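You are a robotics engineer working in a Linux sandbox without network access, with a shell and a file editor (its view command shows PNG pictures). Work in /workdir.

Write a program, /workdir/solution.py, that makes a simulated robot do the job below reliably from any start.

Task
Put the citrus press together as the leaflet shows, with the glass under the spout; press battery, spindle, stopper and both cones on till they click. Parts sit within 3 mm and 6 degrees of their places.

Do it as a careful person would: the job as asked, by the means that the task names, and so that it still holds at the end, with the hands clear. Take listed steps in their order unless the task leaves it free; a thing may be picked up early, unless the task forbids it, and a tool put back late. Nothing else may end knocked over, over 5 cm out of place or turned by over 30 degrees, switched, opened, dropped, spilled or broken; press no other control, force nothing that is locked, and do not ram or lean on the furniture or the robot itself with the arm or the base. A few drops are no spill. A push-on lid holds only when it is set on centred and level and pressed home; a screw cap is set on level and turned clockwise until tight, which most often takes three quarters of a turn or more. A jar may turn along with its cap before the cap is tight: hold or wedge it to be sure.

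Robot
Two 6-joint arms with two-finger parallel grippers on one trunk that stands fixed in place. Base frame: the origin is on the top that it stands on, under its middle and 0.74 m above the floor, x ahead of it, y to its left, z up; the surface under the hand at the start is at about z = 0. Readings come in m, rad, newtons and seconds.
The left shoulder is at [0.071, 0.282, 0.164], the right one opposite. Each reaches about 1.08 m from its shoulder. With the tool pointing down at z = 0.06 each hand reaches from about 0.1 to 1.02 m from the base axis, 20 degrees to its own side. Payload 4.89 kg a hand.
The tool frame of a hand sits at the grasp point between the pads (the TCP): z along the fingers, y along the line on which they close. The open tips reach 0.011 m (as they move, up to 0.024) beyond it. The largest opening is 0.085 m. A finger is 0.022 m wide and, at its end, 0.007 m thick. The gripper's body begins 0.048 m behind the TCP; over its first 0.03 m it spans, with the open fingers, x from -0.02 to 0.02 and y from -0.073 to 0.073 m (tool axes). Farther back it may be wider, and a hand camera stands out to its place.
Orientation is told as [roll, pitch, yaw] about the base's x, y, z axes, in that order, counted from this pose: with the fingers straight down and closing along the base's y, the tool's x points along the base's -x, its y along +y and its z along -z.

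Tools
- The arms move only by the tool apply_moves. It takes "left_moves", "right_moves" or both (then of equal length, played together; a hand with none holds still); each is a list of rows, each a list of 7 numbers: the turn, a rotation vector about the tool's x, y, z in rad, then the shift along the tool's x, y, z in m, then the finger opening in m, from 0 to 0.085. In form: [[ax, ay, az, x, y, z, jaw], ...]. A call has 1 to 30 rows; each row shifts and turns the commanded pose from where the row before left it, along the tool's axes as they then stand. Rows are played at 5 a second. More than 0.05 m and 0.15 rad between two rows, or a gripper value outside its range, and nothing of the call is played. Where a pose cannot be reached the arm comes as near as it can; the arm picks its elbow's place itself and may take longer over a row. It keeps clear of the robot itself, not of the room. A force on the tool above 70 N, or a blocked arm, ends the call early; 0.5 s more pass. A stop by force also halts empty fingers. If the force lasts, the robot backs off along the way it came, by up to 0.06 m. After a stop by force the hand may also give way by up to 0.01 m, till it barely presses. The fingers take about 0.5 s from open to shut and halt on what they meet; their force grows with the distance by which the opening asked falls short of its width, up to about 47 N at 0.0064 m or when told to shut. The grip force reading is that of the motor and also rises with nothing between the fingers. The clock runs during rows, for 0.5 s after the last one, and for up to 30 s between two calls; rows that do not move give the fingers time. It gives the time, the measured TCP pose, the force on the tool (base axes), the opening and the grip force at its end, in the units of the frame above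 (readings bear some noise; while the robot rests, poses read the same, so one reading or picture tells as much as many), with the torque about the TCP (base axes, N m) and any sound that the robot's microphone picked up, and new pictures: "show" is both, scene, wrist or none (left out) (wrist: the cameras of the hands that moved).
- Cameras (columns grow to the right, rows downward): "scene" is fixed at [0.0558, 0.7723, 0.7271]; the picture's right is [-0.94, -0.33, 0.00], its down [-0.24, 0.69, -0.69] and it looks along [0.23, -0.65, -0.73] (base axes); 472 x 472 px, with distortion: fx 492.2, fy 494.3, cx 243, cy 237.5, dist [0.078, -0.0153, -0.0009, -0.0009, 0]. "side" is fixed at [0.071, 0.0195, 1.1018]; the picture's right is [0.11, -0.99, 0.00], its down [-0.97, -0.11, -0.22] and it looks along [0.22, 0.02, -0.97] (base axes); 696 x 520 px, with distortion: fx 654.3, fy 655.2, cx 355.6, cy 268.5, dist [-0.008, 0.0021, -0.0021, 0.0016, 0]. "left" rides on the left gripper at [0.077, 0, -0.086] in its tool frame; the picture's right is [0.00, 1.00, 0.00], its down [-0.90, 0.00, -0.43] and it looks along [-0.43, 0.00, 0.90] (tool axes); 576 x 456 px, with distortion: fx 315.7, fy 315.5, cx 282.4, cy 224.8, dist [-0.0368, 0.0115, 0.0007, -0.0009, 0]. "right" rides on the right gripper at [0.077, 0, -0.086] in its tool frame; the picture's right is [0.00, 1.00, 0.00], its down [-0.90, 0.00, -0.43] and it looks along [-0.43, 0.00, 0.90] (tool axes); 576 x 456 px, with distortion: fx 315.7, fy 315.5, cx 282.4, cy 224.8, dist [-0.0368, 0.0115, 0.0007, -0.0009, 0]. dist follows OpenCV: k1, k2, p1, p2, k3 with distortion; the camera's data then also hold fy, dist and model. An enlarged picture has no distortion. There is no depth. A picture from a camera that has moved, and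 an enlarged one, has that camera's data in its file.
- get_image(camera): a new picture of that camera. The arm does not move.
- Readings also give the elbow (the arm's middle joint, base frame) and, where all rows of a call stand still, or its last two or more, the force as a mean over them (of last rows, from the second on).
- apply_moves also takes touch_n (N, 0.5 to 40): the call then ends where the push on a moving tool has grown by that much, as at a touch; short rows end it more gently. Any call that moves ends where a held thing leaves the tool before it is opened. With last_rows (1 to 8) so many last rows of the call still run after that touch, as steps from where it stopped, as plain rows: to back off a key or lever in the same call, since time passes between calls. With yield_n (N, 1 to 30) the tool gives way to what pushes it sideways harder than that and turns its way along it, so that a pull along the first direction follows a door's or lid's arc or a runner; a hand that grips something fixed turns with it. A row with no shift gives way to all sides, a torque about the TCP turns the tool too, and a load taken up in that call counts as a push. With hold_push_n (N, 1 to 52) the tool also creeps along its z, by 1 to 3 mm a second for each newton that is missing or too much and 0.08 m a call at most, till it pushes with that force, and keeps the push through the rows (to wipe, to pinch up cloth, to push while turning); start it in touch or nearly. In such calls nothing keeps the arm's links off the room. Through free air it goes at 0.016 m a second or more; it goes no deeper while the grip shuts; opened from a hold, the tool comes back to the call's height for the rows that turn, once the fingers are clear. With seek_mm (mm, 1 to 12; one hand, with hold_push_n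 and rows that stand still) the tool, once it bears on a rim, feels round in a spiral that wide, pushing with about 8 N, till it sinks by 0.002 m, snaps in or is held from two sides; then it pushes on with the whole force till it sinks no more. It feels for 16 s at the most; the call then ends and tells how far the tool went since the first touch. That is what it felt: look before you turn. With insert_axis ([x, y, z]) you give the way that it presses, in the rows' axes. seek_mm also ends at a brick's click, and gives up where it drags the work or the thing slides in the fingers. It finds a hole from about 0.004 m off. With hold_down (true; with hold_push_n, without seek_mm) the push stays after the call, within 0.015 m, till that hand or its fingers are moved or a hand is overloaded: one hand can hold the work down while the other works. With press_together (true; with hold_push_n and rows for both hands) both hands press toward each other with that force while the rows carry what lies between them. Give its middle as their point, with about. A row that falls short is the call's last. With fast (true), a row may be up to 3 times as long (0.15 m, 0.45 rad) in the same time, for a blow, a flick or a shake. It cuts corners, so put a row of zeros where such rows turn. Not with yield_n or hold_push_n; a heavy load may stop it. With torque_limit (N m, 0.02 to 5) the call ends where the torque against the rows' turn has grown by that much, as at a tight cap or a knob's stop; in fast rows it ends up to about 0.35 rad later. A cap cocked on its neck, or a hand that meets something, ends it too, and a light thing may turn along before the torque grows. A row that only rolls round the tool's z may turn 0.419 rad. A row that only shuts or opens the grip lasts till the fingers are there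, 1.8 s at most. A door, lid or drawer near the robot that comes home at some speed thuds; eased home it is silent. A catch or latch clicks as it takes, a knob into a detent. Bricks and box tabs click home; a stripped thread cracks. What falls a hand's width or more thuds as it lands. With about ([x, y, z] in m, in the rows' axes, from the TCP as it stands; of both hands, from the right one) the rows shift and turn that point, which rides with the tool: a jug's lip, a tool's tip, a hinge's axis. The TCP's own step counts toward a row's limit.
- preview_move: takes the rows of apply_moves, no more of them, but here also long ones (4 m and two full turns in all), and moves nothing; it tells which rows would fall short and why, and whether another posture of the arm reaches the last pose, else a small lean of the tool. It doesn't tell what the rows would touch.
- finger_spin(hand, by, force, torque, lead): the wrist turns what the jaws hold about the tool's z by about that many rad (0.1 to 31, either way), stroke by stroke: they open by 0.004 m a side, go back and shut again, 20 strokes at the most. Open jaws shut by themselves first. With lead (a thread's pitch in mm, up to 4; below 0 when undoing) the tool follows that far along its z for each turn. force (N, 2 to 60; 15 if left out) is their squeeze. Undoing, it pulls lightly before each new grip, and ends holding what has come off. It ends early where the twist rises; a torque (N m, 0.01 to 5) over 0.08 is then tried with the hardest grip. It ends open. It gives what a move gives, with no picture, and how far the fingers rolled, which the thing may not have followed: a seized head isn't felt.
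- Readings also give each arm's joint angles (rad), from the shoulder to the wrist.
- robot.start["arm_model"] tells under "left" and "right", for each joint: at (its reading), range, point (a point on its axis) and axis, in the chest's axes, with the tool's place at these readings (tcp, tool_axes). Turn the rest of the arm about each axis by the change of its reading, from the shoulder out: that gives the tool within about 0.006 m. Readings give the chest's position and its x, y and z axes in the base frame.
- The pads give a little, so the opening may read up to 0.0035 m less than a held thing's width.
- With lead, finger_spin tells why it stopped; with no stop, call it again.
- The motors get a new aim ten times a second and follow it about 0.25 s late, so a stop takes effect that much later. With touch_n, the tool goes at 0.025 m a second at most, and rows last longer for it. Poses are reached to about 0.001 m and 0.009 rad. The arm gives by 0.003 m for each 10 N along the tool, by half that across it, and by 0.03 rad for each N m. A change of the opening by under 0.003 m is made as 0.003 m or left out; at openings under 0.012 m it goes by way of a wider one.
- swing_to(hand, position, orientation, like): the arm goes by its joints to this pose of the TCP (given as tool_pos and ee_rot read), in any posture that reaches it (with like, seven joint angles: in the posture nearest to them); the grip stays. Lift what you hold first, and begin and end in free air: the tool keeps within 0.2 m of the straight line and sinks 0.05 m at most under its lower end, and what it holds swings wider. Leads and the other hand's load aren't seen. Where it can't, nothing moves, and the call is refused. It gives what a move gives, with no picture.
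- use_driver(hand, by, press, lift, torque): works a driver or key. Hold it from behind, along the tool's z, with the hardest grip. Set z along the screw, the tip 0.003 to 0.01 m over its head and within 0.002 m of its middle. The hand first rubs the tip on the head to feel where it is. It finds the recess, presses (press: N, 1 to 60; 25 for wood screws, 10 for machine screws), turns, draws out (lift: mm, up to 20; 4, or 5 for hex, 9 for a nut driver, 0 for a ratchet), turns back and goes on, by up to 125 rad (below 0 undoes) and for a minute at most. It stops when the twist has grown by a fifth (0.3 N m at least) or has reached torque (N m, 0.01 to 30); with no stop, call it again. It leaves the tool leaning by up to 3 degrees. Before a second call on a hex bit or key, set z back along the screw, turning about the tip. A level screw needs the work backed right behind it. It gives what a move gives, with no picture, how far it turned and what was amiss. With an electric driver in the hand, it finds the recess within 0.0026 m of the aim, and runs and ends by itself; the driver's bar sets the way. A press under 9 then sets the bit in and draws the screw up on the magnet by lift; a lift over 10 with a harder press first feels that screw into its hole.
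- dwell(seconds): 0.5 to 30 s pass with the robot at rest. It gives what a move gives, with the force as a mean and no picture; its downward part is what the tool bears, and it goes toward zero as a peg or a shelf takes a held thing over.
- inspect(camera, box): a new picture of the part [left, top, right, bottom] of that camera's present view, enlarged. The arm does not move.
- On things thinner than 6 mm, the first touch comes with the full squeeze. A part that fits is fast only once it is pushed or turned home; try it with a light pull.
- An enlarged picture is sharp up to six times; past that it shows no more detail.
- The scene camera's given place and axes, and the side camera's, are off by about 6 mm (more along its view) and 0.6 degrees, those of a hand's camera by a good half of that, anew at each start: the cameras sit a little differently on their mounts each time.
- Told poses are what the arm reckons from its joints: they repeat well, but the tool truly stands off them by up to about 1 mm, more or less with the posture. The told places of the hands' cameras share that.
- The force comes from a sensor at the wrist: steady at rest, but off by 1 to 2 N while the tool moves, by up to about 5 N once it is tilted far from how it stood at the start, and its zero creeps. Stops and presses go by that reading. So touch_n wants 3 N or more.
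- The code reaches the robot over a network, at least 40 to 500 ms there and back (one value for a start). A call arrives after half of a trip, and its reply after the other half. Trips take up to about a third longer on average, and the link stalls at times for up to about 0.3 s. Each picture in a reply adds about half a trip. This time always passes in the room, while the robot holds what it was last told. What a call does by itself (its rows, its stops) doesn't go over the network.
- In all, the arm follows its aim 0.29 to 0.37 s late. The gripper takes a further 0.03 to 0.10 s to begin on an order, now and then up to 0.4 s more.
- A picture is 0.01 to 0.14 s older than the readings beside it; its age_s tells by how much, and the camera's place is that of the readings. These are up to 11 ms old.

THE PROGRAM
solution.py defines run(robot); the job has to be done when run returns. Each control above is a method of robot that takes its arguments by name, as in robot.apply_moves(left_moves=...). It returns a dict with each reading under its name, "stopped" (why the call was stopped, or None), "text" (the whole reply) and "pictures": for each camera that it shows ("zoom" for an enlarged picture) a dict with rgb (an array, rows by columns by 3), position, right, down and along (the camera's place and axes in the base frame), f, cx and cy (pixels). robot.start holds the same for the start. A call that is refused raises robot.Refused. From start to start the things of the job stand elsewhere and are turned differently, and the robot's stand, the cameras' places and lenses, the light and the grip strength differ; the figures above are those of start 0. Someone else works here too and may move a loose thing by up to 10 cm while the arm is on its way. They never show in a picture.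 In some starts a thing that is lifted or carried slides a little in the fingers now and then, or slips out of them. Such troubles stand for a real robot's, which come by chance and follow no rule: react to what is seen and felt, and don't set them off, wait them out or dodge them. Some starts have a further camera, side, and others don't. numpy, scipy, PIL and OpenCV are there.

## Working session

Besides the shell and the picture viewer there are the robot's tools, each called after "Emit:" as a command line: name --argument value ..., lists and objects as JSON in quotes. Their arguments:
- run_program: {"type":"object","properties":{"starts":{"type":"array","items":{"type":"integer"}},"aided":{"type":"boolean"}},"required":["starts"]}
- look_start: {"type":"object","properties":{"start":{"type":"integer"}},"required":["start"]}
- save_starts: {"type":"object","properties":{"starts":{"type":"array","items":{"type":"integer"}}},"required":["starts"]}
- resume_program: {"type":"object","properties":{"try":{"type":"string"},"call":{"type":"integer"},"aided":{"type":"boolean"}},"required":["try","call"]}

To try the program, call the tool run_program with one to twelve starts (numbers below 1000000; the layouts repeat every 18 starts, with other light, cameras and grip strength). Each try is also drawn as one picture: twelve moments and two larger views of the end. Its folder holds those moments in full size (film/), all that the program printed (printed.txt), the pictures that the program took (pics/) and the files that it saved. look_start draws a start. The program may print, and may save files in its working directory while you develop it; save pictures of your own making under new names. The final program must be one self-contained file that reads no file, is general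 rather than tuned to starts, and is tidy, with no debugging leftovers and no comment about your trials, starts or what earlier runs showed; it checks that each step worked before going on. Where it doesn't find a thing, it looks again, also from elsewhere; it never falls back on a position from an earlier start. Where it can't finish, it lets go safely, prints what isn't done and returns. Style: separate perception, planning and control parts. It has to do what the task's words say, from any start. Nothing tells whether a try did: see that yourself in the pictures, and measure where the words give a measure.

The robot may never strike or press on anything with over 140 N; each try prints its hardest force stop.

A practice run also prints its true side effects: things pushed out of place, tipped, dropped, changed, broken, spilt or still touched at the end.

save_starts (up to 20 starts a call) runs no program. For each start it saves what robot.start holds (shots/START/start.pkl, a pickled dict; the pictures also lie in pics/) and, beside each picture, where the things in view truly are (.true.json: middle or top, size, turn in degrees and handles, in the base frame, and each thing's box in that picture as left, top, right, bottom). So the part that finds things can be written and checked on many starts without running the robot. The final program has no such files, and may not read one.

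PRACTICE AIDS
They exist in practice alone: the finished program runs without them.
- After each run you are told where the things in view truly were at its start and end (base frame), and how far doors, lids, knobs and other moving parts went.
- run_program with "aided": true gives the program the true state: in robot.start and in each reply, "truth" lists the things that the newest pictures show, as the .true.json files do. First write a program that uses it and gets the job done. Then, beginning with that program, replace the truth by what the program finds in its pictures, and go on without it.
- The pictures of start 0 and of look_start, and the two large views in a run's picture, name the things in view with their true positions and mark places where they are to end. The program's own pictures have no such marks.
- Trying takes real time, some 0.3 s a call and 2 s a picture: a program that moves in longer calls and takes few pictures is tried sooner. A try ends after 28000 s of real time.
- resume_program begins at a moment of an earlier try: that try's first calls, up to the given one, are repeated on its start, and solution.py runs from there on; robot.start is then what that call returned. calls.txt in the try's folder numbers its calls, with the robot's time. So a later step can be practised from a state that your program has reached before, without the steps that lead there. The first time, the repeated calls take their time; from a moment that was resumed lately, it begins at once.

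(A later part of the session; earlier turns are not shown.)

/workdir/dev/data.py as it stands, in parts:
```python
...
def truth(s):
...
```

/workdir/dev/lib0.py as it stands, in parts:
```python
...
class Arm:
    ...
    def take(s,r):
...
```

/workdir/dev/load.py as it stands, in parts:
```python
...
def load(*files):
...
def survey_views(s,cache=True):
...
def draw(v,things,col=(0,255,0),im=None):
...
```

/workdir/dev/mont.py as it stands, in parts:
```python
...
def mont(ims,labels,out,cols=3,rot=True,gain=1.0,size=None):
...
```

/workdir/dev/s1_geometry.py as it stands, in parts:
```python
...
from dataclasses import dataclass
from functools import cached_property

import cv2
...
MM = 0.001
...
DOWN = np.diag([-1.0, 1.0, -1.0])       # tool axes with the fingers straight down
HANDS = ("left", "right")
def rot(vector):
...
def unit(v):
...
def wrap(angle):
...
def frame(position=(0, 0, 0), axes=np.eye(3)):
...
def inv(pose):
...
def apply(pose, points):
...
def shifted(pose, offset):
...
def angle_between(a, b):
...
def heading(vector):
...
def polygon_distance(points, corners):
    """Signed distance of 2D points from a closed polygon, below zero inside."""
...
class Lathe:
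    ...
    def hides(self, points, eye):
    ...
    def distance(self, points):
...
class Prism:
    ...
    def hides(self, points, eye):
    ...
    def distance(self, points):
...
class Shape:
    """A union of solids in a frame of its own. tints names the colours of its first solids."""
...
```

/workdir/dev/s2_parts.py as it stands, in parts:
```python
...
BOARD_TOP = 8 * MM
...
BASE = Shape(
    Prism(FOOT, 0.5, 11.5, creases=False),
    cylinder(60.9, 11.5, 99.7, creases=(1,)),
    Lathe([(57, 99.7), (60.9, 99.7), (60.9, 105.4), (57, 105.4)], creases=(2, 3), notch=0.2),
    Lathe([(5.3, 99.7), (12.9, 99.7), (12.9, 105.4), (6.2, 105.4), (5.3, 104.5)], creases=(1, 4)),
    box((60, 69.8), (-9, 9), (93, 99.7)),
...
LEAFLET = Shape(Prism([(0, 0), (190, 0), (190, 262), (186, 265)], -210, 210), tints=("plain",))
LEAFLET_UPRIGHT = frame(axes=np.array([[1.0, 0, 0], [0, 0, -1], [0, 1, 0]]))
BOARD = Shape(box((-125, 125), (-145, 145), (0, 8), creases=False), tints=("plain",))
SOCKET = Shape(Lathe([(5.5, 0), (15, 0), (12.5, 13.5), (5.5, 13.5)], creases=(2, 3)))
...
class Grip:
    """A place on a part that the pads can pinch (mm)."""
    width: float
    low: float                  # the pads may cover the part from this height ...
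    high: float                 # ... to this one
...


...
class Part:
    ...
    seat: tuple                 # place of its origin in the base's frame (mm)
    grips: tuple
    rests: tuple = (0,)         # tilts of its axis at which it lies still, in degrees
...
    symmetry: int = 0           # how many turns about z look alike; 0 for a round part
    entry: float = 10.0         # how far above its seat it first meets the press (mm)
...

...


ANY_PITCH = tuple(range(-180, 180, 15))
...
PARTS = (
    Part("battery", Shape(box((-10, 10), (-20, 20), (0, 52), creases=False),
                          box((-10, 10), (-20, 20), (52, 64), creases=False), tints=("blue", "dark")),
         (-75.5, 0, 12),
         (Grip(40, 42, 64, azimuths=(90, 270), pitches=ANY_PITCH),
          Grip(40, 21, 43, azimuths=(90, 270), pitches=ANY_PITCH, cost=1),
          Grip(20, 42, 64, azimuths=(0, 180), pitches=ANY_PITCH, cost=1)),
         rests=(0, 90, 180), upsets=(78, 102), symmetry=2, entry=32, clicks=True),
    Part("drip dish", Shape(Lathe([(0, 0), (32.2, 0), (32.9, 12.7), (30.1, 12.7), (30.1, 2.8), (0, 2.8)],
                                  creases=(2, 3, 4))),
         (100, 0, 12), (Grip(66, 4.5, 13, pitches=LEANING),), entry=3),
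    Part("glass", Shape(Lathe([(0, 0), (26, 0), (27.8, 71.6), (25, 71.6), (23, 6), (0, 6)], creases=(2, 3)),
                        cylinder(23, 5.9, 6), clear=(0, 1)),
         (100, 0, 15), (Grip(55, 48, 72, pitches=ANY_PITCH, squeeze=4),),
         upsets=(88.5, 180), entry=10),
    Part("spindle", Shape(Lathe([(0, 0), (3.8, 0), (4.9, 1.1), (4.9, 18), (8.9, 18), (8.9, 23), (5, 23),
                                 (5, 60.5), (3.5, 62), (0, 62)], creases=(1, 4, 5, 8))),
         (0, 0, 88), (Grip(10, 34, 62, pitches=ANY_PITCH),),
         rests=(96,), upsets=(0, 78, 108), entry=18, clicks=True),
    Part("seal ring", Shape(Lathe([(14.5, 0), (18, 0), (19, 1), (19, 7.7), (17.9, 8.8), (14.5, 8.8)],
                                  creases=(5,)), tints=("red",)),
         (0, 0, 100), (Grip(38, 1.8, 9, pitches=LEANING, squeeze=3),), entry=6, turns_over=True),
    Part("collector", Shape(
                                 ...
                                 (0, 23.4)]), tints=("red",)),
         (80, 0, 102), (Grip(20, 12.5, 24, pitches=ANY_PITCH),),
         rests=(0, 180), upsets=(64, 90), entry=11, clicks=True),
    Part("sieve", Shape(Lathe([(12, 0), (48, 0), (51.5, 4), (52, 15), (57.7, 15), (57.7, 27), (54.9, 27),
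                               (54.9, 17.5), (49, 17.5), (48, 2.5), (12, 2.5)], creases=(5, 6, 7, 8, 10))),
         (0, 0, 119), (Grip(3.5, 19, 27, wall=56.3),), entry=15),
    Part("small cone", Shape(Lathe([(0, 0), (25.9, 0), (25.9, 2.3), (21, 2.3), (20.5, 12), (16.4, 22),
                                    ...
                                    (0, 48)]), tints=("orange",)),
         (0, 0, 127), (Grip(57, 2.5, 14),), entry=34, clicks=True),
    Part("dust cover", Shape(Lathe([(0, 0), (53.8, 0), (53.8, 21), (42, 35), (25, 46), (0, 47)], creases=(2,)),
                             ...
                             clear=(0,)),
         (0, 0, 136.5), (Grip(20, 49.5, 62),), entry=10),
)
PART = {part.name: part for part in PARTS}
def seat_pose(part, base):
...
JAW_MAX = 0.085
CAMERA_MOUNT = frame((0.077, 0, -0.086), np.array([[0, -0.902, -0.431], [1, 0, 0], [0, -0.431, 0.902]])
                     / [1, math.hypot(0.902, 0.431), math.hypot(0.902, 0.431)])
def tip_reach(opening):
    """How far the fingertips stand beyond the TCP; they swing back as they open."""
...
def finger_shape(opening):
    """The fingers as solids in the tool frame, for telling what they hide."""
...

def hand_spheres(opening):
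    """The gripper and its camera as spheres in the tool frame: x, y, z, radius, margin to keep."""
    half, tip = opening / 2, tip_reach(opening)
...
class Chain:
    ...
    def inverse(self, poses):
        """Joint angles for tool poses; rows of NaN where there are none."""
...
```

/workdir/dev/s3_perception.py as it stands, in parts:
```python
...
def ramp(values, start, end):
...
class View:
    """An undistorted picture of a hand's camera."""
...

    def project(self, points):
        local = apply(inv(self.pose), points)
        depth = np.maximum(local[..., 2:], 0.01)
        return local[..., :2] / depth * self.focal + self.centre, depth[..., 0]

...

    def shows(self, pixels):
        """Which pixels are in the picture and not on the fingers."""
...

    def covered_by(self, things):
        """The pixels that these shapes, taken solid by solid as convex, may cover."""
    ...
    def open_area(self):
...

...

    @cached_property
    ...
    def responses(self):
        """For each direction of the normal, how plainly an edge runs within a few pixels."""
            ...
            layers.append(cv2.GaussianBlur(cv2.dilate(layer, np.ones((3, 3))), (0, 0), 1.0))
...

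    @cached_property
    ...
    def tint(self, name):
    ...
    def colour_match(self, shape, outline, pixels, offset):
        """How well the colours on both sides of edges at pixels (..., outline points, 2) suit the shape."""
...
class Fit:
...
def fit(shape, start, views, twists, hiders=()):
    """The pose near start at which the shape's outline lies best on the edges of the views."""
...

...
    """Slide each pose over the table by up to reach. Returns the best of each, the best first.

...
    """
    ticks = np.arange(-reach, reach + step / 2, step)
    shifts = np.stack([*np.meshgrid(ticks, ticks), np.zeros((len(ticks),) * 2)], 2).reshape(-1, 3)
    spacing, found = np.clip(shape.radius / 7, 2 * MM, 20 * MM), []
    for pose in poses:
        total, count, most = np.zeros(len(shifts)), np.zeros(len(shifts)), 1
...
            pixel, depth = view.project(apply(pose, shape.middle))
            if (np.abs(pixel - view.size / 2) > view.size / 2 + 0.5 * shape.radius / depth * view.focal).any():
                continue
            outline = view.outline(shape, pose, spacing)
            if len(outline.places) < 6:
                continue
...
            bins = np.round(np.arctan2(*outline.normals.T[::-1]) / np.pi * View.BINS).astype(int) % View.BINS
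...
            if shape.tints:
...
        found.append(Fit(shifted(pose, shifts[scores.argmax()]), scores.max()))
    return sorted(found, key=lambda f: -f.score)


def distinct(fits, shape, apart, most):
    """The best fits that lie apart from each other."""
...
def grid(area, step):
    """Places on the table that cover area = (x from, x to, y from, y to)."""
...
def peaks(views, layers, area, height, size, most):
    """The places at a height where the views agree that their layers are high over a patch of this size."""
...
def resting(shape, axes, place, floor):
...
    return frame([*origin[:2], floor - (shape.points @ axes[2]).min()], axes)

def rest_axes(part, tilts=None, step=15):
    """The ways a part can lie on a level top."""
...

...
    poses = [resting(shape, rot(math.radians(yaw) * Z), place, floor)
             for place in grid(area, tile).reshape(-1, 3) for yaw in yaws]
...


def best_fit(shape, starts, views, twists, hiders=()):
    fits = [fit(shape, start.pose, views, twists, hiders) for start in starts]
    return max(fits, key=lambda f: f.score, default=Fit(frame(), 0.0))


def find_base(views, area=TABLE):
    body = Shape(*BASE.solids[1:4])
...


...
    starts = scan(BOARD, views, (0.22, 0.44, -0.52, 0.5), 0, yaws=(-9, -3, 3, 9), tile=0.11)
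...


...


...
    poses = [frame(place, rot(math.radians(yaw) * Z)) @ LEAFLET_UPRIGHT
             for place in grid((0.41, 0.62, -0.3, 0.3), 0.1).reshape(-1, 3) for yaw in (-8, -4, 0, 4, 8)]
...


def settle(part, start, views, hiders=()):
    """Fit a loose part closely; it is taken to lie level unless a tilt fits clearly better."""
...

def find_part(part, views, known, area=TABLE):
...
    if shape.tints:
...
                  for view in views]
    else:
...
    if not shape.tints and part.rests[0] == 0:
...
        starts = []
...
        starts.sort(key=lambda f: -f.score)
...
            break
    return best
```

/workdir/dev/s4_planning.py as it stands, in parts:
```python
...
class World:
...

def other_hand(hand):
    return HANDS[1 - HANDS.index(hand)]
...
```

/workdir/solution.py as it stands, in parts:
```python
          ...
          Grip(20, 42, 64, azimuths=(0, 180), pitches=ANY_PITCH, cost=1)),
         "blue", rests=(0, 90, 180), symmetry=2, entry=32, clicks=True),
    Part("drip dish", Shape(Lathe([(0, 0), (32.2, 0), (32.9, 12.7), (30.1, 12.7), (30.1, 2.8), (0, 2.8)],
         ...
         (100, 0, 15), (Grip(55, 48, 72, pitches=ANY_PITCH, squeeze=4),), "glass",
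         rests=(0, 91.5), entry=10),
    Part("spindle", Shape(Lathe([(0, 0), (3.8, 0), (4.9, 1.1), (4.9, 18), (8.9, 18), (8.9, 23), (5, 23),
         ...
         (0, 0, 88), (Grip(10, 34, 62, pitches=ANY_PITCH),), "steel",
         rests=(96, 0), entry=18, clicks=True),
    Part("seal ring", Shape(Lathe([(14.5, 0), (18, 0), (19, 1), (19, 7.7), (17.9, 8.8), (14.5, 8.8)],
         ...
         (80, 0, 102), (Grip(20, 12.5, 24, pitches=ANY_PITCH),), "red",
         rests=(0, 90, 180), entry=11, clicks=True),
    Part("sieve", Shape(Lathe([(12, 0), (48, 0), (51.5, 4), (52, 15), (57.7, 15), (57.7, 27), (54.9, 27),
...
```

```bash
cd /workdir/dev; python3 - <<'E'
s=open('s3_perception.py').read()
a=s.index('    def project(self');b=s.index('    def covered_by')
s=s[:a]+'''    def project(self, points):
        local = apply(inv(self.pose), points)
        depth = np.maximum(local[..., 2:], 0.01)
        return local[..., :2] / depth * self.focal + self.centre, depth[..., 0]

    def index(self, pixels):
        """Where pixels lie in a flattened picture; those outside go to its border."""
        columns, rows = (np.clip(pixels[..., k] + 0.5, 0, self.size[k] - 1).astype(np.int32) for k in (0, 1))
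        return rows * int(self.size[0]) + columns

    def shows(self, pixels):
        """Which pixels are in the picture and not on the fingers."""
        return self.open_area.ravel()[self.index(pixels)] > 0

'''+s[b:]
s=s.replace('''        return 255 - self.covered_by([(finger_shape(self.opening), self.tool)])
''','''        return np.pad(255 - self.covered_by([(finger_shape(self.opening), self.tool)])[4:-4, 4:-4], 4)

    def unexplained(self, known):
        """The open part of the picture that none of the known things covers."""
        return (self.open_area > 0) & (cv2.dilate(self.covered_by(known), None, iterations=2) == 0)
''')
s=s.replace('''        return np.array(layers, np.float16)
''','''        return np.uint8(255 * np.array(layers))
''')
a=s.index('def sweep(');b=s.index('def distinct')
s=s[:a]+'''def sweep(shape, poses, views, reach, step=3 * MM, masks=None):
    """Slide each pose over the table by up to reach. Returns the best of each, the best first.

    masks: for each view, the pixels that count.
    """
    ticks = np.arange(-reach, reach + step / 2, step)
    shifts = np.stack([*np.meshgrid(ticks, ticks), np.zeros((len(ticks),) * 2)], 2).reshape(-1, 3)
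    spacing, found = np.clip(shape.radius / 7, 2 * MM, 20 * MM), []
    for pose in poses:
        total, count, most = np.zeros(len(shifts)), np.zeros(len(shifts)), 1
        for view, mask in zip(views, masks or [view.open_area > 0 for view in views]):
            pixel, depth = view.project(apply(pose, shape.middle))
            if (np.abs(pixel - view.size / 2) > view.size / 2 + 0.5 * shape.radius / depth * view.focal).any():
                continue
            outline = view.outline(shape, pose, spacing)
            if len(outline.places) < 6:
                continue
            local = (np.float32(apply(inv(view.pose), outline.places)).T[:, None]
                     + np.float32(shifts @ view.pose[:3, :3]).T[..., None])
            pixels = np.moveaxis(local[:2] * (view.focal / local[2]) + np.float32(view.centre)[:, None, None], 0, 2)
            index = view.index(pixels)
            bins = np.round(np.arctan2(*outline.normals.T[::-1]) / np.pi * View.BINS).astype(int) % View.BINS
            counts = mask.ravel()[index]
            values = view.responses.ravel()[index + bins * mask.size] * counts
            if shape.tints:
                values = values * view.colour_match(shape, outline, pixels, 2.5 * MM)
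            total, count, most = total + values.sum(1) / 255, count + counts.sum(1), max(most, len(bins))
        scores = total / (count + most + 10)
        found.append(Fit(shifted(pose, shifts[scores.argmax()]), scores.max()))
    return sorted(found, key=lambda f: -f.score)


'''+s[b:]
s=s.replace('''    """The pose with these axes that has its middle over place and its lowest point on the floor."""
    origin = place - axes @ shape.middle
''','''    """The pose with these axes that is centred over place and has its lowest point on the floor."""
    origin = place - axes[:, 2] * shape.middle[2]
''')
a=s.index('def scan(');b=s.index('def settle')
s=s[:a]+'''def scan(shape, views, area, floor, yaws=(0,), most=4, tile=0.088, masks=None):
    """The likeliest poses of an upright shape anywhere in the area."""
    poses = [resting(shape, rot(math.radians(yaw) * Z), place, floor)
             for place in grid(area, tile).reshape(-1, 3) for yaw in yaws]
    return distinct(sweep(shape, poses, views, tile / 2, 4 * MM, masks), shape, shape.radius / 2, most)


def best_fit(shape, starts, views, twists, hiders=()):
    fits = [fit(shape, start.pose, views, twists, hiders) for start in starts]
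    return max(fits, key=lambda f: f.score, default=Fit(frame(), 0.0))


def find_base(views, area=TABLE):
    body = Shape(*BASE.solids[1:4])
    poses = [rough.pose @ frame(axes=rot(yaw * Z))
             for rough in scan(body, views, area, body.low[2], most=2) for yaw in np.radians(range(0, 360, 10))]
    return best_fit(BASE, sweep(BASE, poses, views, 3 * MM)[:3], views, LEVEL)


def find_boards(views, known):
    starts = scan(BOARD, views, (0.22, 0.44, -0.52, 0.5), 0, yaws=(-9, -3, 3, 9), tile=0.11)
    fits = distinct([fit(BOARD, s.pose, views, LEVEL, known) for s in starts], BOARD, 0.25, 2)
    return [f.pose for f in fits if f.score > SURE]


def find_sockets(views, known, boards):
    masks = [view.unexplained(known) for view in views]
    starts = [start for board in boards
              for start in scan(SOCKET, views, around(board[:3, 3], 0.13), BOARD_TOP, masks=masks)]
    fits = distinct([fit(SOCKET, s.pose, views, LEVEL, known) for s in starts], SOCKET, 0.03, 2)
    return [f.pose for f in fits if f.score > SURE]


def find_leaflet(views, known):
    poses = [frame(place, rot(math.radians(yaw) * Z)) @ LEAFLET_UPRIGHT
             for place in grid((0.41, 0.62, -0.3, 0.3), 0.1).reshape(-1, 3) for yaw in (-8, -4, 0, 4, 8)]
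    found = best_fit(LEAFLET, sweep(LEAFLET, poses, views, 0.05, 4 * MM)[:4], views, LEVEL, known)
    return found.pose if found.score > SURE else None


'''+s[b:]
a=s.index('def find_part')
s=s[:a]+'''def find_part(part, views, known, area=TABLE):
    """The best guess at a loose part in the area. known: the other things there, as shapes and poses."""
    shape, masks = part.shape, None
    if shape.tints:
        layers = [view.tint(shape.tints[0]) * (view.covered_by([k for k in known if k[0] is LEAFLET]) == 0)
                  for view in views]
    else:
        masks = [view.unexplained(known) for view in views]
        layers = [np.float32(view.responses.max(0) / 255) ** 3 * mask for view, mask in zip(views, masks)]
    places = peaks(views, layers, area, BOARD_TOP + min(part.height / 2, 10 * MM), 0.02, 3 if shape.tints else 8)
    if not shape.tints and part.rests[0] == 0:
        places = [f.pose[:3, 3] for f in scan(shape, views, area, 6 * MM, masks=masks)] + places
    best = Fit(frame(), 0.0)
    for tilts, step, tried in ((part.rests, 15, places[:4 if part.rests[0] == 0 else None]),
                               (part.upsets + (15, 22), 30, places)):
        starts = []
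        for place in tried:
            for tilt in tilts:
                poses = [resting(shape, axes, place, 6 * MM) for axes in rest_axes(part, [tilt], step)]
                starts += sweep(shape, poses, views, 15 * MM if step == 15 else 33 * MM, masks=masks)[:2]
        starts.sort(key=lambda f: -f.score)
        for start in starts[:5]:
            if start.score > 0.6 * starts[0].score:
                found = settle(part, start.pose, views, known)
                if found.score > best.score and -5 * MM < apply(found.pose, shape.points)[:, 2].min() < 14 * MM:
                    best = found
        if best.score > 1.25 * SURE:
            break
    return best
'''
open('s3_perception.py','w').write(s)
s=open('s2_parts.py').read()
s=s.replace('''    symmetry: int = 0 ''','''    upsets: tuple = (180,)      # further ones, after a fall
    symmetry: int = 0 ''')
s=s.replace('rests=(0, 90, 180), symmetry=2','rests=(0, 90, 180), upsets=(78, 102), symmetry=2').replace('rests=(0, 91.5)','upsets=(88.5, 180)').replace('rests=(96, 0)','rests=(96,), upsets=(0, 78, 108)').replace('rests=(0, 90, 180), entry=11','rests=(0, 180), upsets=(64, 90), entry=11')
open('s2_parts.py','w').write(s)
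E
cat > t.py <<'E'
from load import *
from mont import mont
ORDER=['small cone','large cone','battery','seal ring','stopper','collector','sieve','drip dish','dust cover','S','spindle','glass']
for s in map(int,sys.argv[1:]):
    V=survey_views(s);T=truth(s);t0=time.time();w=World()
    b=find_base(V);w.base=b.pose
    print(s,'base %.2f'%b.score,(apply(b.pose,[.021,0,.053])-T['base']['centre'])/MM,round(np.degrees(wrap(heading(b.pose[:3,0])-np.radians(T['base']['yaw']))),1),end=' ')
    known=w.press();w.boards=find_boards(V,known);w.leaflet=find_leaflet(V,known)
    print('boards',[((p[:2,3]-T.get('lboard' if p[1,3]>0 else 'rboard',{'centre':p[:2,3]})['centre'][:2])/MM).round() for p in w.boards],'leaflet',None if w.leaflet is None else ((apply(w.leaflet,LEAFLET.middle)-T['leaflet']['centre'])/MM).round(),'t%.1f'%(time.time()-t0),end='\n   ')
    known+=[(LEAFLET,w.leaflet)] if w.leaflet is not None else []
    for n in ORDER:
        if n=='S': w.sockets=find_sockets(V,known,w.boards);known+=[(SOCKET,p) for p in w.sockets];print('S',len(w.sockets),end=' ');continue
        p=PART[n];t=T[n];f=find_part(p,V,known)
        w.loose[n]=f.pose;known.append((p.shape,f.pose));e=(apply(f.pose,p.shape.middle)-t['centre'])/MM;tl=np.degrees(angle_between(f.pose[:3,2],Z))
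        if n=='seal ring': tl=min(tl,180-tl)
        print(n[:3],'%.2f'%f.score,*(('BAD',e.round(),'tilt %.0f/%d'%(tl,t['tilt'])) if np.abs(e).max()>4.5 or abs(tl-t['tilt'])>6 else ()),end=' ')
    print('t%.0f'%(time.time()-t0),flush=True)
    mont([draw(v,w.obstacles()[1:]) for v in V],['']*12,f'/tmp/d{s}.png',cols=4,size=(480,380))
E
export OMP_NUM_THREADS=1 OPENBLAS_NUM_THREADS=1; python3 t.py 18 19 20 21 22 23 24 25 26 > /tmp/a.txt 2>&1 & python3 t.py 27 28 29 30 31 32 33 34 35 > /tmp/b.txt 2>&1; wait; cat /tmp/a.txt /tmp/b.txt
```

```text
18 base 0.57 [0.5  0.47 0.15] 0.1 boards [array([ 1., -0.]), array([1., 1.])] leaflet [-1.  1.  4.] t9.4
   sma 0.55 lar 0.59 bat 0.48 sea 0.56 sto 0.67 col 0.71 sie 0.55 dri 0.61 dus 0.41 BAD [-31. 585.  -1.] tilt 0/0 S 2 spi 0.40 gla 0.49 t29
19 base 0.59 [ 0.01 -1.45 -1.17] -0.4 boards [array([ 1., -1.]), array([0., 0.])] leaflet [-2. -1.  4.] t8.5
   sma 0.61 lar 0.55 bat 0.47 sea 0.61 sto 0.72 col 0.71 sie 0.57 dri 0.62 dus 0.39 S 2 spi 0.28 gla 0.51 t32
20 base 0.60 [-1.06  0.33 -0.25] 0.3 boards [array([-1., -0.]), array([-1., -0.])] leaflet [-2.  0.  5.] t8.8
   sma 0.70 lar 0.57 bat 0.48 sea 0.63 sto 0.82 col 0.74 sie 0.58 dri 0.64 dus 0.47 S 2 spi 0.34 gla 0.45 t34
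21 base 0.59 [-0.38 -0.05  0.55] 0.5 boards [array([-1.,  0.]), array([0., 0.])] leaflet [-1.  0.  3.] t8.9
   sma 0.67 lar 0.56 bat 0.57 sea 0.60 sto 0.80 col 0.68 sie 0.53 dri 0.61 dus 0.50 S 2 spi 0.40 gla 0.54 t28
22 base 0.56 [-0.81  0.89  0.12] 0.1 boards [array([-0.,  1.]), array([-1.,  0.])] leaflet [-3.  1.  5.] t9.4
   sma 0.65 lar 0.61 bat 0.52 sea 0.57 sto 0.78 col 0.72 sie 0.61 dri 0.55 dus 0.49 S 2 spi 0.31 gla 0.31 t45
23 base 0.58 [-0.59  0.38 -0.31] -0.2 boards [array([-1., -0.]), array([0., 0.])] leaflet [-2.  0.  4.] t8.9
   sma 0.59 lar 0.58 bat 0.47 sea 0.70 sto 0.65 col 0.73 sie 0.56 dri 0.64 dus 0.54 S 2 spi 0.26 gla 0.53 t35
24 base 0.50 [-0.53  0.65  0.12] 0.1 boards [array([-1.,  0.]), array([-0.,  0.])] leaflet [-2. -0.  4.] t9.6
   sma 0.57 lar 0.57 bat 0.32 sea 0.57 sto 0.73 col 0.65 sie 0.55 dri 0.46 dus 0.44 S 2 spi 0.31 gla 0.41 t39
25 base 0.54 [0.71 0.47 0.38] -0.2 boards [array([1., 1.]), array([ 1., -0.])] leaflet [1. 0. 3.] t8.5
   sma 0.57 lar 0.54 bat 0.51 sea 0.66 sto 0.72 col 0.74 sie 0.58 dri 0.54 dus 0.43 S 2 spi 0.27 gla 0.40 t34
26 base 0.59 [ 0.83 -0.67 -0.19] -0.0 boards [array([ 1., -0.]), array([ 2., -0.])] leaflet [-0. -0.  3.] t9.1
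   sma 0.52 lar 0.47 bat 0.43 sea 0.66 sto 0.66 col 0.70 sie 0.58 dri 0.54 dus 0.40 S 2 spi 0.41 gla 0.36 t28
27 base 0.57 [-0.35 -0.43  0.44] 0.6 boards [array([-0., -1.]), array([ 0., -1.])] leaflet [-2. -1.  4.] t8.8
   sma 0.68 lar 0.58 bat 0.56 sea 0.65 sto 0.61 col 0.74 sie 0.56 dri 0.56 dus 0.47 S 2 spi 0.34 gla 0.44 t27
28 base 0.51 [-1.29 -0.87 -1.05] 0.5 boards [array([-2., -2.]), array([0., 0.])] leaflet [-4. -1.  4.] t8.8
   sma 0.58 lar 0.44 bat 0.39 sea 0.62 sto 0.69 col 0.70 sie 0.54 dri 0.50 dus 0.46 BAD [ 57. 572.   8.] tilt 5/0 S 2 spi 0.26 gla 0.34 t44
29 base 0.59 [ 0.38  1.08 -0.07] -0.6 boards [array([-0.,  2.]), array([-0.,  1.])] leaflet [-0.  2.  3.] t8.9
   sma 0.61 lar 0.50 bat 0.38 sea 0.69 sto 0.75 col 0.73 sie 0.60 dri 0.63 dus 0.47 S 2 spi 0.33 gla 0.44 t35
30 base 0.62 [ 0.52  0.19 -1.43] 0.4 boards [array([ 1., -1.]), array([0., 1.])] leaflet [-2. -0.  3.] t9.2
   sma 0.60 lar 0.51 bat 0.47 sea 0.56 sto 0.73 col 0.70 sie 0.57 dri 0.61 dus 0.52 S 2 spi 0.28 gla 0.51 t36
31 base 0.54 [-0.91 -0.26  0.3 ] -0.1 boards [array([-1., -1.]), array([0., 0.])] leaflet [-2.  1.  3.] t9.3
   sma 0.61 lar 0.44 bat 0.36 sea 0.49 sto 0.47 col 0.64 sie 0.51 dri 0.61 dus 0.42 S 2 spi 0.31 gla 0.48 t35
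32 base 0.65 [ 0.71 -0.67 -0.01] -0.1 boards [array([ 0., -1.]), array([ 1., -0.])] leaflet [-0. -0.  3.] t8.9
   sma 0.62 lar 0.56 bat 0.46 sea 0.70 sto 0.81 col 0.80 sie 0.63 dri 0.67 dus 0.49 S 2 spi 0.34 gla 0.67 t29
33 base 0.53 [-0.78 -0.16 -0.94] 0.3 boards [array([-1.,  1.]), array([-1., -0.])] leaflet [-2.  2.  3.] t9.3
   sma 0.61 lar 0.50 bat 0.50 sea 0.55 sto 0.67 col 0.67 sie 0.52 dri 0.56 dus 0.45 S 2 spi 0.37 gla 0.42 t30
34 base 0.55 [-0.49 -0.54  0.29] -0.1 boards [array([-0., -0.]), array([-2.,  0.])] leaflet [-2.  0.  4.] t9.1
   sma 0.63 lar 0.55 bat 0.51 sea 0.69 sto 0.73 col 0.73 sie 0.55 dri 0.63 dus 0.42 S 2 spi 0.36 gla 0.41 t28
35 base 0.65 [-0.53  0.48 -0.82] 0.1 boards [array([-1.,  1.]), array([-1.,  1.])] leaflet [-3.  1.  4.] t8.8
   sma 0.48 lar 0.59 bat 0.49 sea 0.73 sto 0.78 col 0.77 sie 0.60 dri 0.62 dus 0.49 S 2 spi 0.37 gla 0.58 t28
```

```bash
cd /workdir/dev; python3 - <<'E'
s=open('s3_perception.py').read()
s=s.replace('''    best = Fit(frame(), 0.0)
    for tilts''','''
    def plausible(pose):
        middles = [view.index(view.project(apply(pose, shape.middle))[0]) for view in views]
        in_the_open = masks is None or any(mask.flat[middle] for mask, middle in zip(masks, middles))
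        return in_the_open and -5 * MM < apply(pose, shape.points)[:, 2].min() < 14 * MM

    best = Fit(frame(), 0.0)
    for tilts''')
s=s.replace('''        starts.sort(key=lambda f: -f.score)
        for start in starts[:5]:''','''        starts = sorted((f for f in starts if plausible(f.pose)), key=lambda f: -f.score)
        for start in starts[:5]:''')
s=s.replace('''found.score > best.score and -5 * MM < apply(found.pose, shape.points)[:, 2].min() < 14 * MM:''','''found.score > best.score and plausible(found.pose):''')
open('s3_perception.py','w').write(s)

s=open('s2_parts.py').read()
s=s.replace('''    low: float                  # the pads may cover the part from this height ...''','''    low: float                  # the pads bear on the part from this height ...''')
s=s.replace('''    grips: tuple
''','''    grips: tuple
    onto: str = "base"          # the part that takes it
''')
s=s.replace('''(Grip(10, 34, 62, pitches=ANY_PITCH),),''','''(Grip(10, 38, 60, pitches=ANY_PITCH), Grip(10, 26, 46, pitches=ANY_PITCH, cost=0.5),
                      Grip(10, 1, 16, pitches=ANY_PITCH, cost=2)),''')
s=s.replace('''squeeze=4),),
''','''squeeze=4),), "drip dish",
''')
s=s.replace('''(Grip(20, 12.5, 24, pitches=ANY_PITCH),),''','''(Grip(20, 12, 22, pitches=ANY_PITCH),), "collector",''')
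s=s.replace('''wall=56.3),),''','''wall=56.3),), "collector",''').replace('''(Grip(57, 2.5, 14),),''','''(Grip(57, 2.5, 12),), "small cone",''').replace('''(Grip(20, 49.5, 62),),''','''(Grip(20, 49.5, 60),), "sieve",''')
s=s.replace('Grip(66, 4.5, 13,','Grip(66, 3, 12.5,').replace('Grip(38, 1.8, 9,','Grip(38, 1, 8,')
open('s2_parts.py','w').write(s)

s=open('s4_planning.py').read()
a=s.index('def other_hand')
tail=s[a:]
s=s[:a].rstrip()+'''

    def posture_slack(self, hand, tools, obstacles, other=PARKED):
        """Joint angles for tool poses, and the spare room of the links in each."""
        qs = self.chains[hand].inverse(tools)
        return qs, self.arm_slack(hand, qs, obstacles, other)

    def viewpoints(self, hand, now, shape, pose, count, distance, opening, hiders):
        """Free tool poses, near each other, from which the camera sees a shape from different sides."""
        middle = apply(pose, shape.middle)
        tools = np.array([looking_at(middle, *np.radians([azimuth, elevation]), distance)
                          for azimuth in range(0, 360, 20) for elevation in (42, 55, 70, 85)])
        obstacles = self.world.obstacles()
        qs, slack = self.posture_slack(hand, tools, obstacles)
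        free = np.flatnonzero((slack > 0.005) & (self.hand_slack(tools, opening, obstacles) > 0.018))
        eyes = (tools @ CAMERA_MOUNT)[:, :3, 3]
        points = apply(pose, shape.points[::7])
        hidden = np.zeros(len(tools))
        for other, at in hiders:
            if np.linalg.norm(apply(at, other.middle) - middle) < other.radius + 0.12:
                local = apply(inv(at), points)
                hidden[free] += [other.hides(local, apply(inv(at), eyes[k])).mean() for k in free]
        rays, chosen = unit(eyes - middle), []
        while len(chosen) < count and len(free):
            alike = np.max([rays[free] @ rays[k] for k in chosen] + [np.full(len(free), 0.6)], 0)
            costs = effort(now, qs[free]) + 8 * hidden[free] + 12 * alike + 2 * np.abs(rays[free, 2] - 0.8)
            chosen.append(free[costs.argmin()])
            now, free = qs[chosen[-1]], free[free != chosen[-1]]
        return list(tools[chosen])


def effort(a, b):
    """How much of a move lies between postures."""
    return np.abs(b - a) @ [1.0, 1.0, 0.8, 0.5, 0.5, 0.3]


'''+tail+'''

APPROACH = 0.045                        # the straight run of the fingers to a part and away from it
LIFT = 0.06


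@dataclass
class Grasp:
    grip: Grip
    in_part: np.ndarray                 # the tool's pose in the part's frame
    cost: float

    @property
    def width(self):
        return self.grip.width * MM

    @property
    def release(self):
        return max(self.width + 8 * MM, 13 * MM)


@dataclass
class Transfer:
    """A way for one hand to take a part and bring it to its seat, or to a rest on the table."""
    hand: str
    grasp: Grasp
    pick: np.ndarray                    # tool poses
    place: np.ndarray
    opening: float
    cost: float
    to_seat: bool = True


@cache
def grasps_of(part):
    """The grasps of a part, up to its symmetry, the best first."""
    grasps = []
    for grip in part.grips:
        centre, half = (grip.low + grip.high) / 2, (grip.high - grip.low) / 2
        line = np.outer(np.linspace(-half, half, 40), Z)
        for azimuth, side, pitch in product(grip.azimuths or (0,), (1, -1) if grip.wall else (0,), grip.pitches):
            y = rot(math.radians(azimuth) * Z) @ X
            z = rot(math.radians(pitch) * y) @ -Z
            deepest = half * abs(z[2]) + 8 * math.hypot(z[0], z[1])
            for depth in np.arange(deepest, -8, -1.25):
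                on_pad = (line @ z < depth) & (np.abs(line @ np.cross(y, z)) < 11)
                contact = on_pad.mean() * 2 * half
                tcp = (centre * Z + side * grip.wall * y + depth * z) * MM - tip_reach(grip.width * MM) * z
                tool = frame(tcp, np.stack([np.cross(y, z), y, z], 1))
                spheres = hand_spheres((grip.width + 4.5) * MM)
                room = part.shape.distance(apply(tool, spheres[:, :3])) - spheres[:, 3] - spheres[:, 4]
                if contact > min(half, 7) and room.min() > 0:
                    firmness = min(contact / min(2 * half, 16), 1)
                    grasps.append(Grasp(grip, tool, grip.cost + 4 * (1 - firmness) + 0.02 * (deepest - depth)))
    return sorted(grasps, key=lambda grasp: grasp.cost)


def alike_poses(part, pose, step=15):
    """The poses in which a part looks as it does in this one."""
    if not part.symmetry:
        pose = pose @ frame(axes=rot(heading(pose[2, :3]) * Z))
    spins = [frame(axes=rot(math.radians(a) * Z))
             for a in range(0, 360, 360 // part.symmetry if part.symmetry else step)]
    if part.turns_over and pose[2, 2] < 0:
        pose = pose @ frame(part.height * Z, DOWN)
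    return pose @ np.array(spins)


def way_in(part, base):
    """Offsets from its seat at which a part stops on its way in: high above, hovering, just clear."""
    outward = base[:3, :3] @ unit([*part.seat[:2], 0])
    clear = (part.entry + 2) * MM
    high = max(clear + 0.045, 0.165 - part.seat[2] * MM if not outward.any() else 0.07)
    return high * Z + 0.025 * outward, (clear + 0.008) * Z + 0.004 * outward, clear * Z


def backed(tools, distance):
    return tools @ frame(-distance * Z)


def raised(tools, offset):
    return frame(offset) @ tools


class GraspPlanner:
    """Chooses the hand, the grasp and, where one grasp won't do, a rest for changing it."""

    def __init__(self, planner):
        self.planner, self.world = planner, planner.world

    def rate(self, hand, tools, checks, obstacles):
        """The cost of working at each tool pose; infinite where something is in the way.

        checks: pairs of a function that gives a pose passed on the way, and the opening there.
        """
        costs = np.where(tools[:, 2, 2] < -0.3, 1.5 * (1 + tools[:, 2, 2]) + 6 * tools[:, 2, 1] ** 2, np.inf)
        room = np.full(len(tools), 0.03)
        for passed, opening in checks:
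            live = np.flatnonzero(np.isfinite(costs))
            if not len(live):
                return costs
            room[live] = np.minimum(room[live], self.planner.hand_slack(passed(tools[live]), opening, obstacles))
            costs[room < 0] = np.inf
        for passed, _ in checks[:1] + checks[-2:]:
            live = np.flatnonzero(np.isfinite(costs))
            if not len(live):
                return costs
            qs, slack = self.planner.posture_slack(hand, passed(tools[live]), obstacles)
            costs[live] += np.where(slack < 0, np.inf, 0.3 * ramp(slack, 0.025, 0) + 0.04 * np.nan_to_num(effort(PARKED, qs)))
        return costs + 1.5 * ramp(room, 2 * MM, 0)

    def picks(self, hand, part, pose, grasp):
        """The best tool pose for this grasp of a part: its cost, the pose, and the opening to come with."""
        tools, best = alike_poses(part, pose) @ grasp.in_part, (np.inf, None, None)
        obstacles = self.world.obstacles(without=[part.name])
        for play, extra in ((15 * MM, 0), (9 * MM, 0.6), (5 * MM, 2)):
            opening = min(grasp.width + play + (2 * MM if grasp.grip.wall else 0), JAW_MAX)
            checks = [(lambda t: t, grasp.width), (lambda t: t, opening), (lambda t: backed(t, 0.015), opening),
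                      (lambda t: raised(t, 0.02 * Z), grasp.width), (lambda t: backed(t, APPROACH), opening),
                      (lambda t: raised(t, LIFT * Z), grasp.width)]
            if extra < best[0]:
                costs = self.rate(hand, tools, checks, obstacles) + extra
                best = min(best, (costs.min(), tools[costs.argmin()], opening), key=lambda option: option[0])
        return best

    def places(self, hand, part, poses, grasp, offsets):
        """The best tool pose for leaving a part in one of these poses, coming by the offsets."""
        tools = poses @ grasp.in_part
        checks = [(lambda t: t, grasp.release), (lambda t: raised(t, -1 * MM * Z), grasp.width),
                  (lambda t: backed(t, 0.02), grasp.release),
                  *[(lambda t, offset=offset: raised(t, offset), grasp.width) for offset in offsets[::-1]],
                  (lambda t: backed(t, APPROACH), grasp.release)]
        costs = self.rate(hand, tools, checks, self.world.obstacles(without=[part.name]))
        return costs.min(), tools[costs.argmin()]

    def to_seat(self, part, pose, hands=HANDS, limit=np.inf):
        """The best transfer straight to the part's seat that costs less than limit, or None."""
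        seats, best = alike_poses(part, seat_pose(part, self.world.base)), None
        for grasp in grasps_of(part):
            slant = (4 if part.clicks else 2) * (1 + grasp.in_part[2, 2])
            for hand in hands if grasp.cost + slant < limit and grasp.in_part[2, 2] < -0.3 else ():
                cost, pick, opening = self.picks(hand, part, pose, grasp)
                cost += grasp.cost + slant
                if cost < limit:
                    more, place = self.places(hand, part, seats, grasp, way_in(part, self.world.base))
                    if cost + more < limit:
                        limit = cost + more
                        best = Transfer(hand, grasp, pick, place, opening, limit)
        return best

    def free_spots(self, part, near, count=3):
        """Level places with room all round, on a board or on the table."""
        places = grid((0.2, 0.46, -0.48, 0.48), 0.02).reshape(-1, 3)
        room = np.full(len(places), 0.11)
        for shape, pose in self.world.obstacles(without=[part.name]):
            if shape is BOARD:
                edge = polygon_distance(apply(inv(pose), places)[:, :2], shape.solids[0].plan)
                places[edge < 0, 2] = BOARD_TOP
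                room[np.abs(edge) < part.shape.radius + 0.008] = 0
            else:
                outline = cv2.convexHull(np.float32(apply(pose, shape.points)[:, :2]))[:, 0]
                room = np.minimum(room, polygon_distance(places[:, :2], outline))
        merit = room - 0.08 * np.linalg.norm(places - near, axis=1) - 0.1 * np.abs(places[:, 0] - 0.33)
        spots = []
        for k in np.argsort(-merit):
            if len(spots) < count and room[k] > part.shape.radius + 0.012 and all(
                    np.linalg.norm(places[k] - spot) > 0.07 for spot in spots):
                spots.append(places[k])
        return spots

    def by_a_rest(self, part, pose, hands=HANDS):
        """The best transfer to a rest on the table from which the part can go to its seat, or None."""
        takes = [(grasp.cost + cost, hand, grasp, pick, opening) for grasp in grasps_of(part) for hand in hands
                 for cost, pick, opening in [self.picks(hand, part, pose, grasp)] if np.isfinite(cost)]
        takes.sort(key=lambda take: take[0])
        best, limit = None, np.inf
        for spot in self.free_spots(part, pose[:3, 3]):
            for tilt in part.stopovers:
                rests = [resting(part.shape, axes, spot, spot[2]) for axes in rest_axes(part, [tilt], 45)]
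                for rest in rests:
                    if not takes or takes[0][0] >= limit:
                        continue
                    leave = (np.inf,)
                    for cost, hand, grasp, pick, opening in takes[:60]:
                        if cost < min(limit, leave[0]):
                            more, place = self.places(hand, part, alike_poses(part, rest), grasp, [LIFT * Z])
                            leave = min(leave, (cost + more, hand, grasp, pick, place, opening), key=lambda o: o[0])
                    onward = self.to_seat(part, rest, limit=limit - leave[0]) if leave[0] < limit else None
                    if onward is not None:
                        limit = leave[0] + onward.cost
                        best = Transfer(*leave[1:], limit, to_seat=False)
            if best is not None:
                return best
        return None

    def plan(self, part, pose, hands=HANDS):
        return self.to_seat(part, pose, hands) or self.by_a_rest(part, pose, hands)
'''
open('s4_planning.py','w').write(s)
s=open('s1_geometry.py').read()
s=s.replace('from functools import cached_property\n','from functools import cache, cached_property\nfrom itertools import product\n')
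open('s1_geometry.py','w').write(s)
s=open('s2_parts.py').read()
s=s.replace('''    symmetry: int = 0 ''','''    stopovers: tuple = (0,)     # those in which it may be put down to change the grasp
    symmetry: int = 0 ''')
s=s.replace('upsets=(0, 78, 108)','upsets=(0, 78, 108), stopovers=(96,)').replace('upsets=(64, 90)','upsets=(64, 90), stopovers=(0, 90)')
s=s.replace('def hand_spheres(opening):','@cache\ndef hand_spheres(opening):')
open('s2_parts.py','w').write(s)
E
cat >> load.py <<'E'
ORDER=['small cone','large cone','battery','seal ring','stopper','collector','sieve','drip dish','dust cover','S','spindle','glass']
def survey_world(s,fresh=False):
    f=f'/tmp/world{s}.pkl'
    w=World()
    if os.path.exists(f) and not fresh: w.__dict__.update(pickle.load(open(f,'rb')));return w
    V=survey_views(s);w.base=find_base(V).pose
    known=w.press();w.boards=find_boards(V,known);w.leaflet=find_leaflet(V,known);known.append((LEAFLET,w.leaflet))
    for n in ORDER:
        if n=='S': w.sockets=find_sockets(V,known,w.boards);known+=[(SOCKET,p) for p in w.sockets];continue
        w.loose[n]=find_part(PART[n],V,known).pose;known.append((PART[n].shape,w.loose[n]))
    w.right_end=min(-0.58,min(b[1,3] for b in w.boards)-0.36)
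    pickle.dump(w.__dict__,open(f,'wb'));return w
def start_of(s): return pickle.load(open(f'/workdir/shots/{s%18}/start.pkl','rb'))
E
cat > t2.py <<'E'
from load import *
for s in map(int,sys.argv[1:]):
    w=survey_world(s);T=truth(s);pl=Planner(w,start_of(s));gp=GraspPlanner(pl);print(s,end=' ')
    for p in PARTS:
        t0=time.time();pose=w.loose[p.name]
        if np.abs(apply(pose,p.shape.middle)-T[p.name]['centre']).max()>0.005: print('WRONG',end=' ')
        t=gp.plan(p,pose)
        print(p.name[:3],'NONE' if t is None else '%s%s %.1f %d/%d o%d'%(t.hand[0],'' if t.to_seat else '*',t.cost,np.degrees(np.arccos(min(1,-t.pick[2,2]))),np.degrees(np.arccos(min(1,-t.place[2,2]))),round((t.opening-t.grasp.width)/MM)),'(%.0fs)'%(time.time()-t0) if time.time()-t0>3 else '',end='|')
        del w.loose[p.name];w.fitted[p.name]=frame(np.array(p.seat)*MM)
    print(flush=True)
E
export OMP_NUM_THREADS=1 OPENBLAS_NUM_THREADS=1; timeout 570 python3 t2.py 18 19 20 21 22 23 24 25 26 > /tmp/a.txt 2>&1 & timeout 570 python3 t2.py 27 28 29 30 31 32 33 34 35 > /tmp/b.txt 2>&1; wait; cat /tmp/a.txt /tmp/b.txt
```

```text
18 bat NONE (8s)|dri r 3.5 10/10 o15 |gla r 0.5 0/0 o15 (3s)|spi r* 8.8 16/5 o9 (14s)|sea NONE |col l 0.6 0/0 o17 |sto l 1.6 0/0 o15 (4s)|sie l 0.6 0/0 o17 |sma r 0.7 0/0 o15 |lar r 0.7 0/0 o15 |dus r 0.6 0/0 o15 |
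19 bat NONE (13s)|dri r 3.0 0/0 o15 |gla r 0.6 0/0 o15 (3s)|spi l* 7.3 16/5 o15 (17s)|sea l 2.0 0/0 o15 |col l 0.7 0/0 o17 |sto l 1.7 0/0 o15 (3s)|sie l 0.6 0/0 o17 |sma r 0.7 0/0 o15 |lar r 0.6 0/0 o15 |dus r 0.6 1/0 o15 |
20 bat NONE (7s)|dri r 4.0 10/10 o15 (3s)|gla r 0.6 0/0 o15 (3s)|spi l* 7.8 6/5 o15 (11s)|sea l 3.0 23/0 o15 |col r 0.7 0/0 o17 |sto l 1.6 0/0 o15 (4s)|sie l 0.6 0/0 o17 |sma NONE |lar r 0.6 0/0 o15 |dus r 0.5 0/0 o15 |
21 bat NONE (11s)|dri r* 6.0 15/15 o15 (6s)|gla r 0.5 0/0 o15 |spi l 6.6 36/59 o15 |sea l 3.5 10/10 o15 |col r 0.7 0/0 o17 |sto l 1.6 0/0 o15 (4s)|sie l 0.6 0/0 o17 |sma r 0.6 0/0 o15 |lar r 0.6 0/0 o15 |dus r 0.5 0/0 o15 |
22 bat NONE (9s)|dri r* 5.6 16/15 o15 (15s)|gla r 0.6 17/0 o15 (3s)|spi l 7.0 36/59 o15 |sea NONE |col r 0.7 0/0 o17 |sto l 1.8 0/0 o15 (4s)|sie l 0.6 0/0 o17 |sma NONE |lar r 0.9 0/0 o15 |dus r 0.5 0/0 o15 |
23 bat r 4.7 44/45 o15 |dri r* 6.1 16/15 o15 (7s)|gla r 0.6 0/0 o15 (3s)|spi l* 8.9 22/5 o15 (11s)|sea r 2.0 0/0 o15 |col r 0.6 0/0 o17 |sto r 1.7 0/0 o15 (4s)|sie l 0.6 0/0 o17 |sma NONE |lar r 0.7 0/0 o15 |dus r 0.5 0/0 o15 |
24 bat r 2.3 45/29 o15 |dri r* 7.4 12/21 o15 (6s)|gla r 0.6 0/0 o15 (3s)|spi l 6.2 36/59 o9 |sea l* 5.7 9/15 o15 (5s)|col l 0.6 0/0 o17 |sto l 1.6 0/0 o15 (4s)|sie l 0.7 0/0 o17 |sma NONE |lar r 0.8 0/0 o15 |dus r 0.6 0/0 o15 |
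25 bat r* 5.0 29/59 o15 (12s)|dri r 3.9 10/10 o15 |gla r 0.6 0/0 o15 |spi l 7.0 35/59 o15 |sea l 2.0 0/0 o15 |col r 0.6 0/0 o17 |sto l 1.8 0/0 o15 (4s)|sie l 0.6 0/0 o17 |sma r 0.6 0/0 o15 |lar r 1.1 0/0 o15 |dus r 0.5 0/0 o15 |
27 bat r* 2.8 30/59 o15 (13s)|dri NONE (4s)|gla r 0.5 0/0 o15 |spi l* 7.8 5/5 o15 (12s)|sea l 2.3 0/0 o15 |col r 0.6 0/0 o17 |sto l* 11.0 29/60 o15 (6s)|sie l 0.6 0/0 o17 |sma r 0.6 0/0 o15 |lar r 0.6 0/0 o15 |dus r 0.5 0/0 o15 |
28 bat r 4.1 30/59 o15 |dri NONE (4s)|gla r 0.5 0/0 o15 |spi l 5.5 36/59 o15 |sea l 3.5 10/10 o15 |col l 0.7 0/0 o17 |sto r 1.6 0/0 o15 (3s)|sie l 0.6 0/0 o17 |sma NONE |lar r 0.6 0/0 o15 |dus r 0.5 0/0 o15 |
29 bat r 1.3 15/14 o15 (4s)|dri r 4.0 10/10 o15 |gla r 0.6 0/0 o15 (3s)|spi l 6.0 35/59 o15 |sea l 3.5 10/10 o15 |col r 0.6 0/0 o17 |sto l 1.7 0/0 o15 (4s)|sie l 0.6 0/0 o17 |sma r 0.6 0/0 o15 |lar NONE |dus r 0.5 0/0 o15 |
30 bat NONE (7s)|dri r 3.5 10/10 o15 |gla r 0.5 0/0 o15 (3s)|spi r* 9.0 2/9 o15 (12s)|sea NONE |col l 0.6 0/0 o17 |sto l 1.6 0/0 o15 (4s)|sie l 0.6 0/0 o17 |sma r 0.7 0/0 o15 |lar r 0.6 0/0 o15 |dus r 0.6 0/0 o15 |
31 bat l 3.4 45/45 o15 |dri r 3.7 10/10 o15 (3s)|gla r 0.6 0/0 o15 (3s)|spi l* 8.3 8/8 o15 (11s)|sea NONE |col r 0.7 0/0 o17 |sto NONE |sie l 0.6 0/0 o17 |sma NONE |lar NONE |dus r 0.6 0/0 o15 |
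32 bat NONE (14s)|dri r* 6.0 16/15 o15 (9s)|gla r 0.7 14/14 o15 (4s)|spi r 7.6 36/59 o9 |sea l 3.5 10/10 o15 |col r 0.6 0/0 o17 |sto r 1.6 0/0 o15 (4s)|sie r 0.6 0/0 o17 |sma NONE |lar r 0.6 0/0 o15 |dus r 0.5 0/0 o15 |
33 bat r 4.7 44/45 o15 |dri r* 5.8 21/21 o15 (7s)|gla r 0.6 0/0 o15 |spi NONE (12s)|sea l 3.8 14/10 o15 |col r 0.6 0/0 o17 |sto l 1.6 0/0 o15 (3s)|sie l 0.6 0/0 o17 |sma NONE |lar r 0.6 0/0 o15 |dus r 0.5 0/0 o15 |
34 bat NONE (9s)|dri r* 6.2 16/15 o15 (7s)|gla r 0.6 0/0 o15 (3s)|spi r 6.7 36/59 o15 |sea l 3.6 10/10 o15 |col r 0.6 0/0 o17 |sto l 1.6 0/0 o15 (4s)|sie l 0.6 0/0 o17 |sma r 0.6 0/0 o15 |lar r 0.6 0/0 o15 |dus r 0.5 0/0 o15 |
35 bat NONE (8s)|dri r 4.0 10/10 o15 |gla r 0.5 0/0 o15 |spi l 5.5 36/59 o15 |sea l 2.2 0/0 o15 |col l 0.6 0/0 o17 |sto l 1.6 0/0 o15 (3s)|sie l 0.6 0/0 o17 |sma r 0.7 0/0 o15 |lar r 0.6 0/0 o15 |dus r 0.6 0/0 o15 |
```

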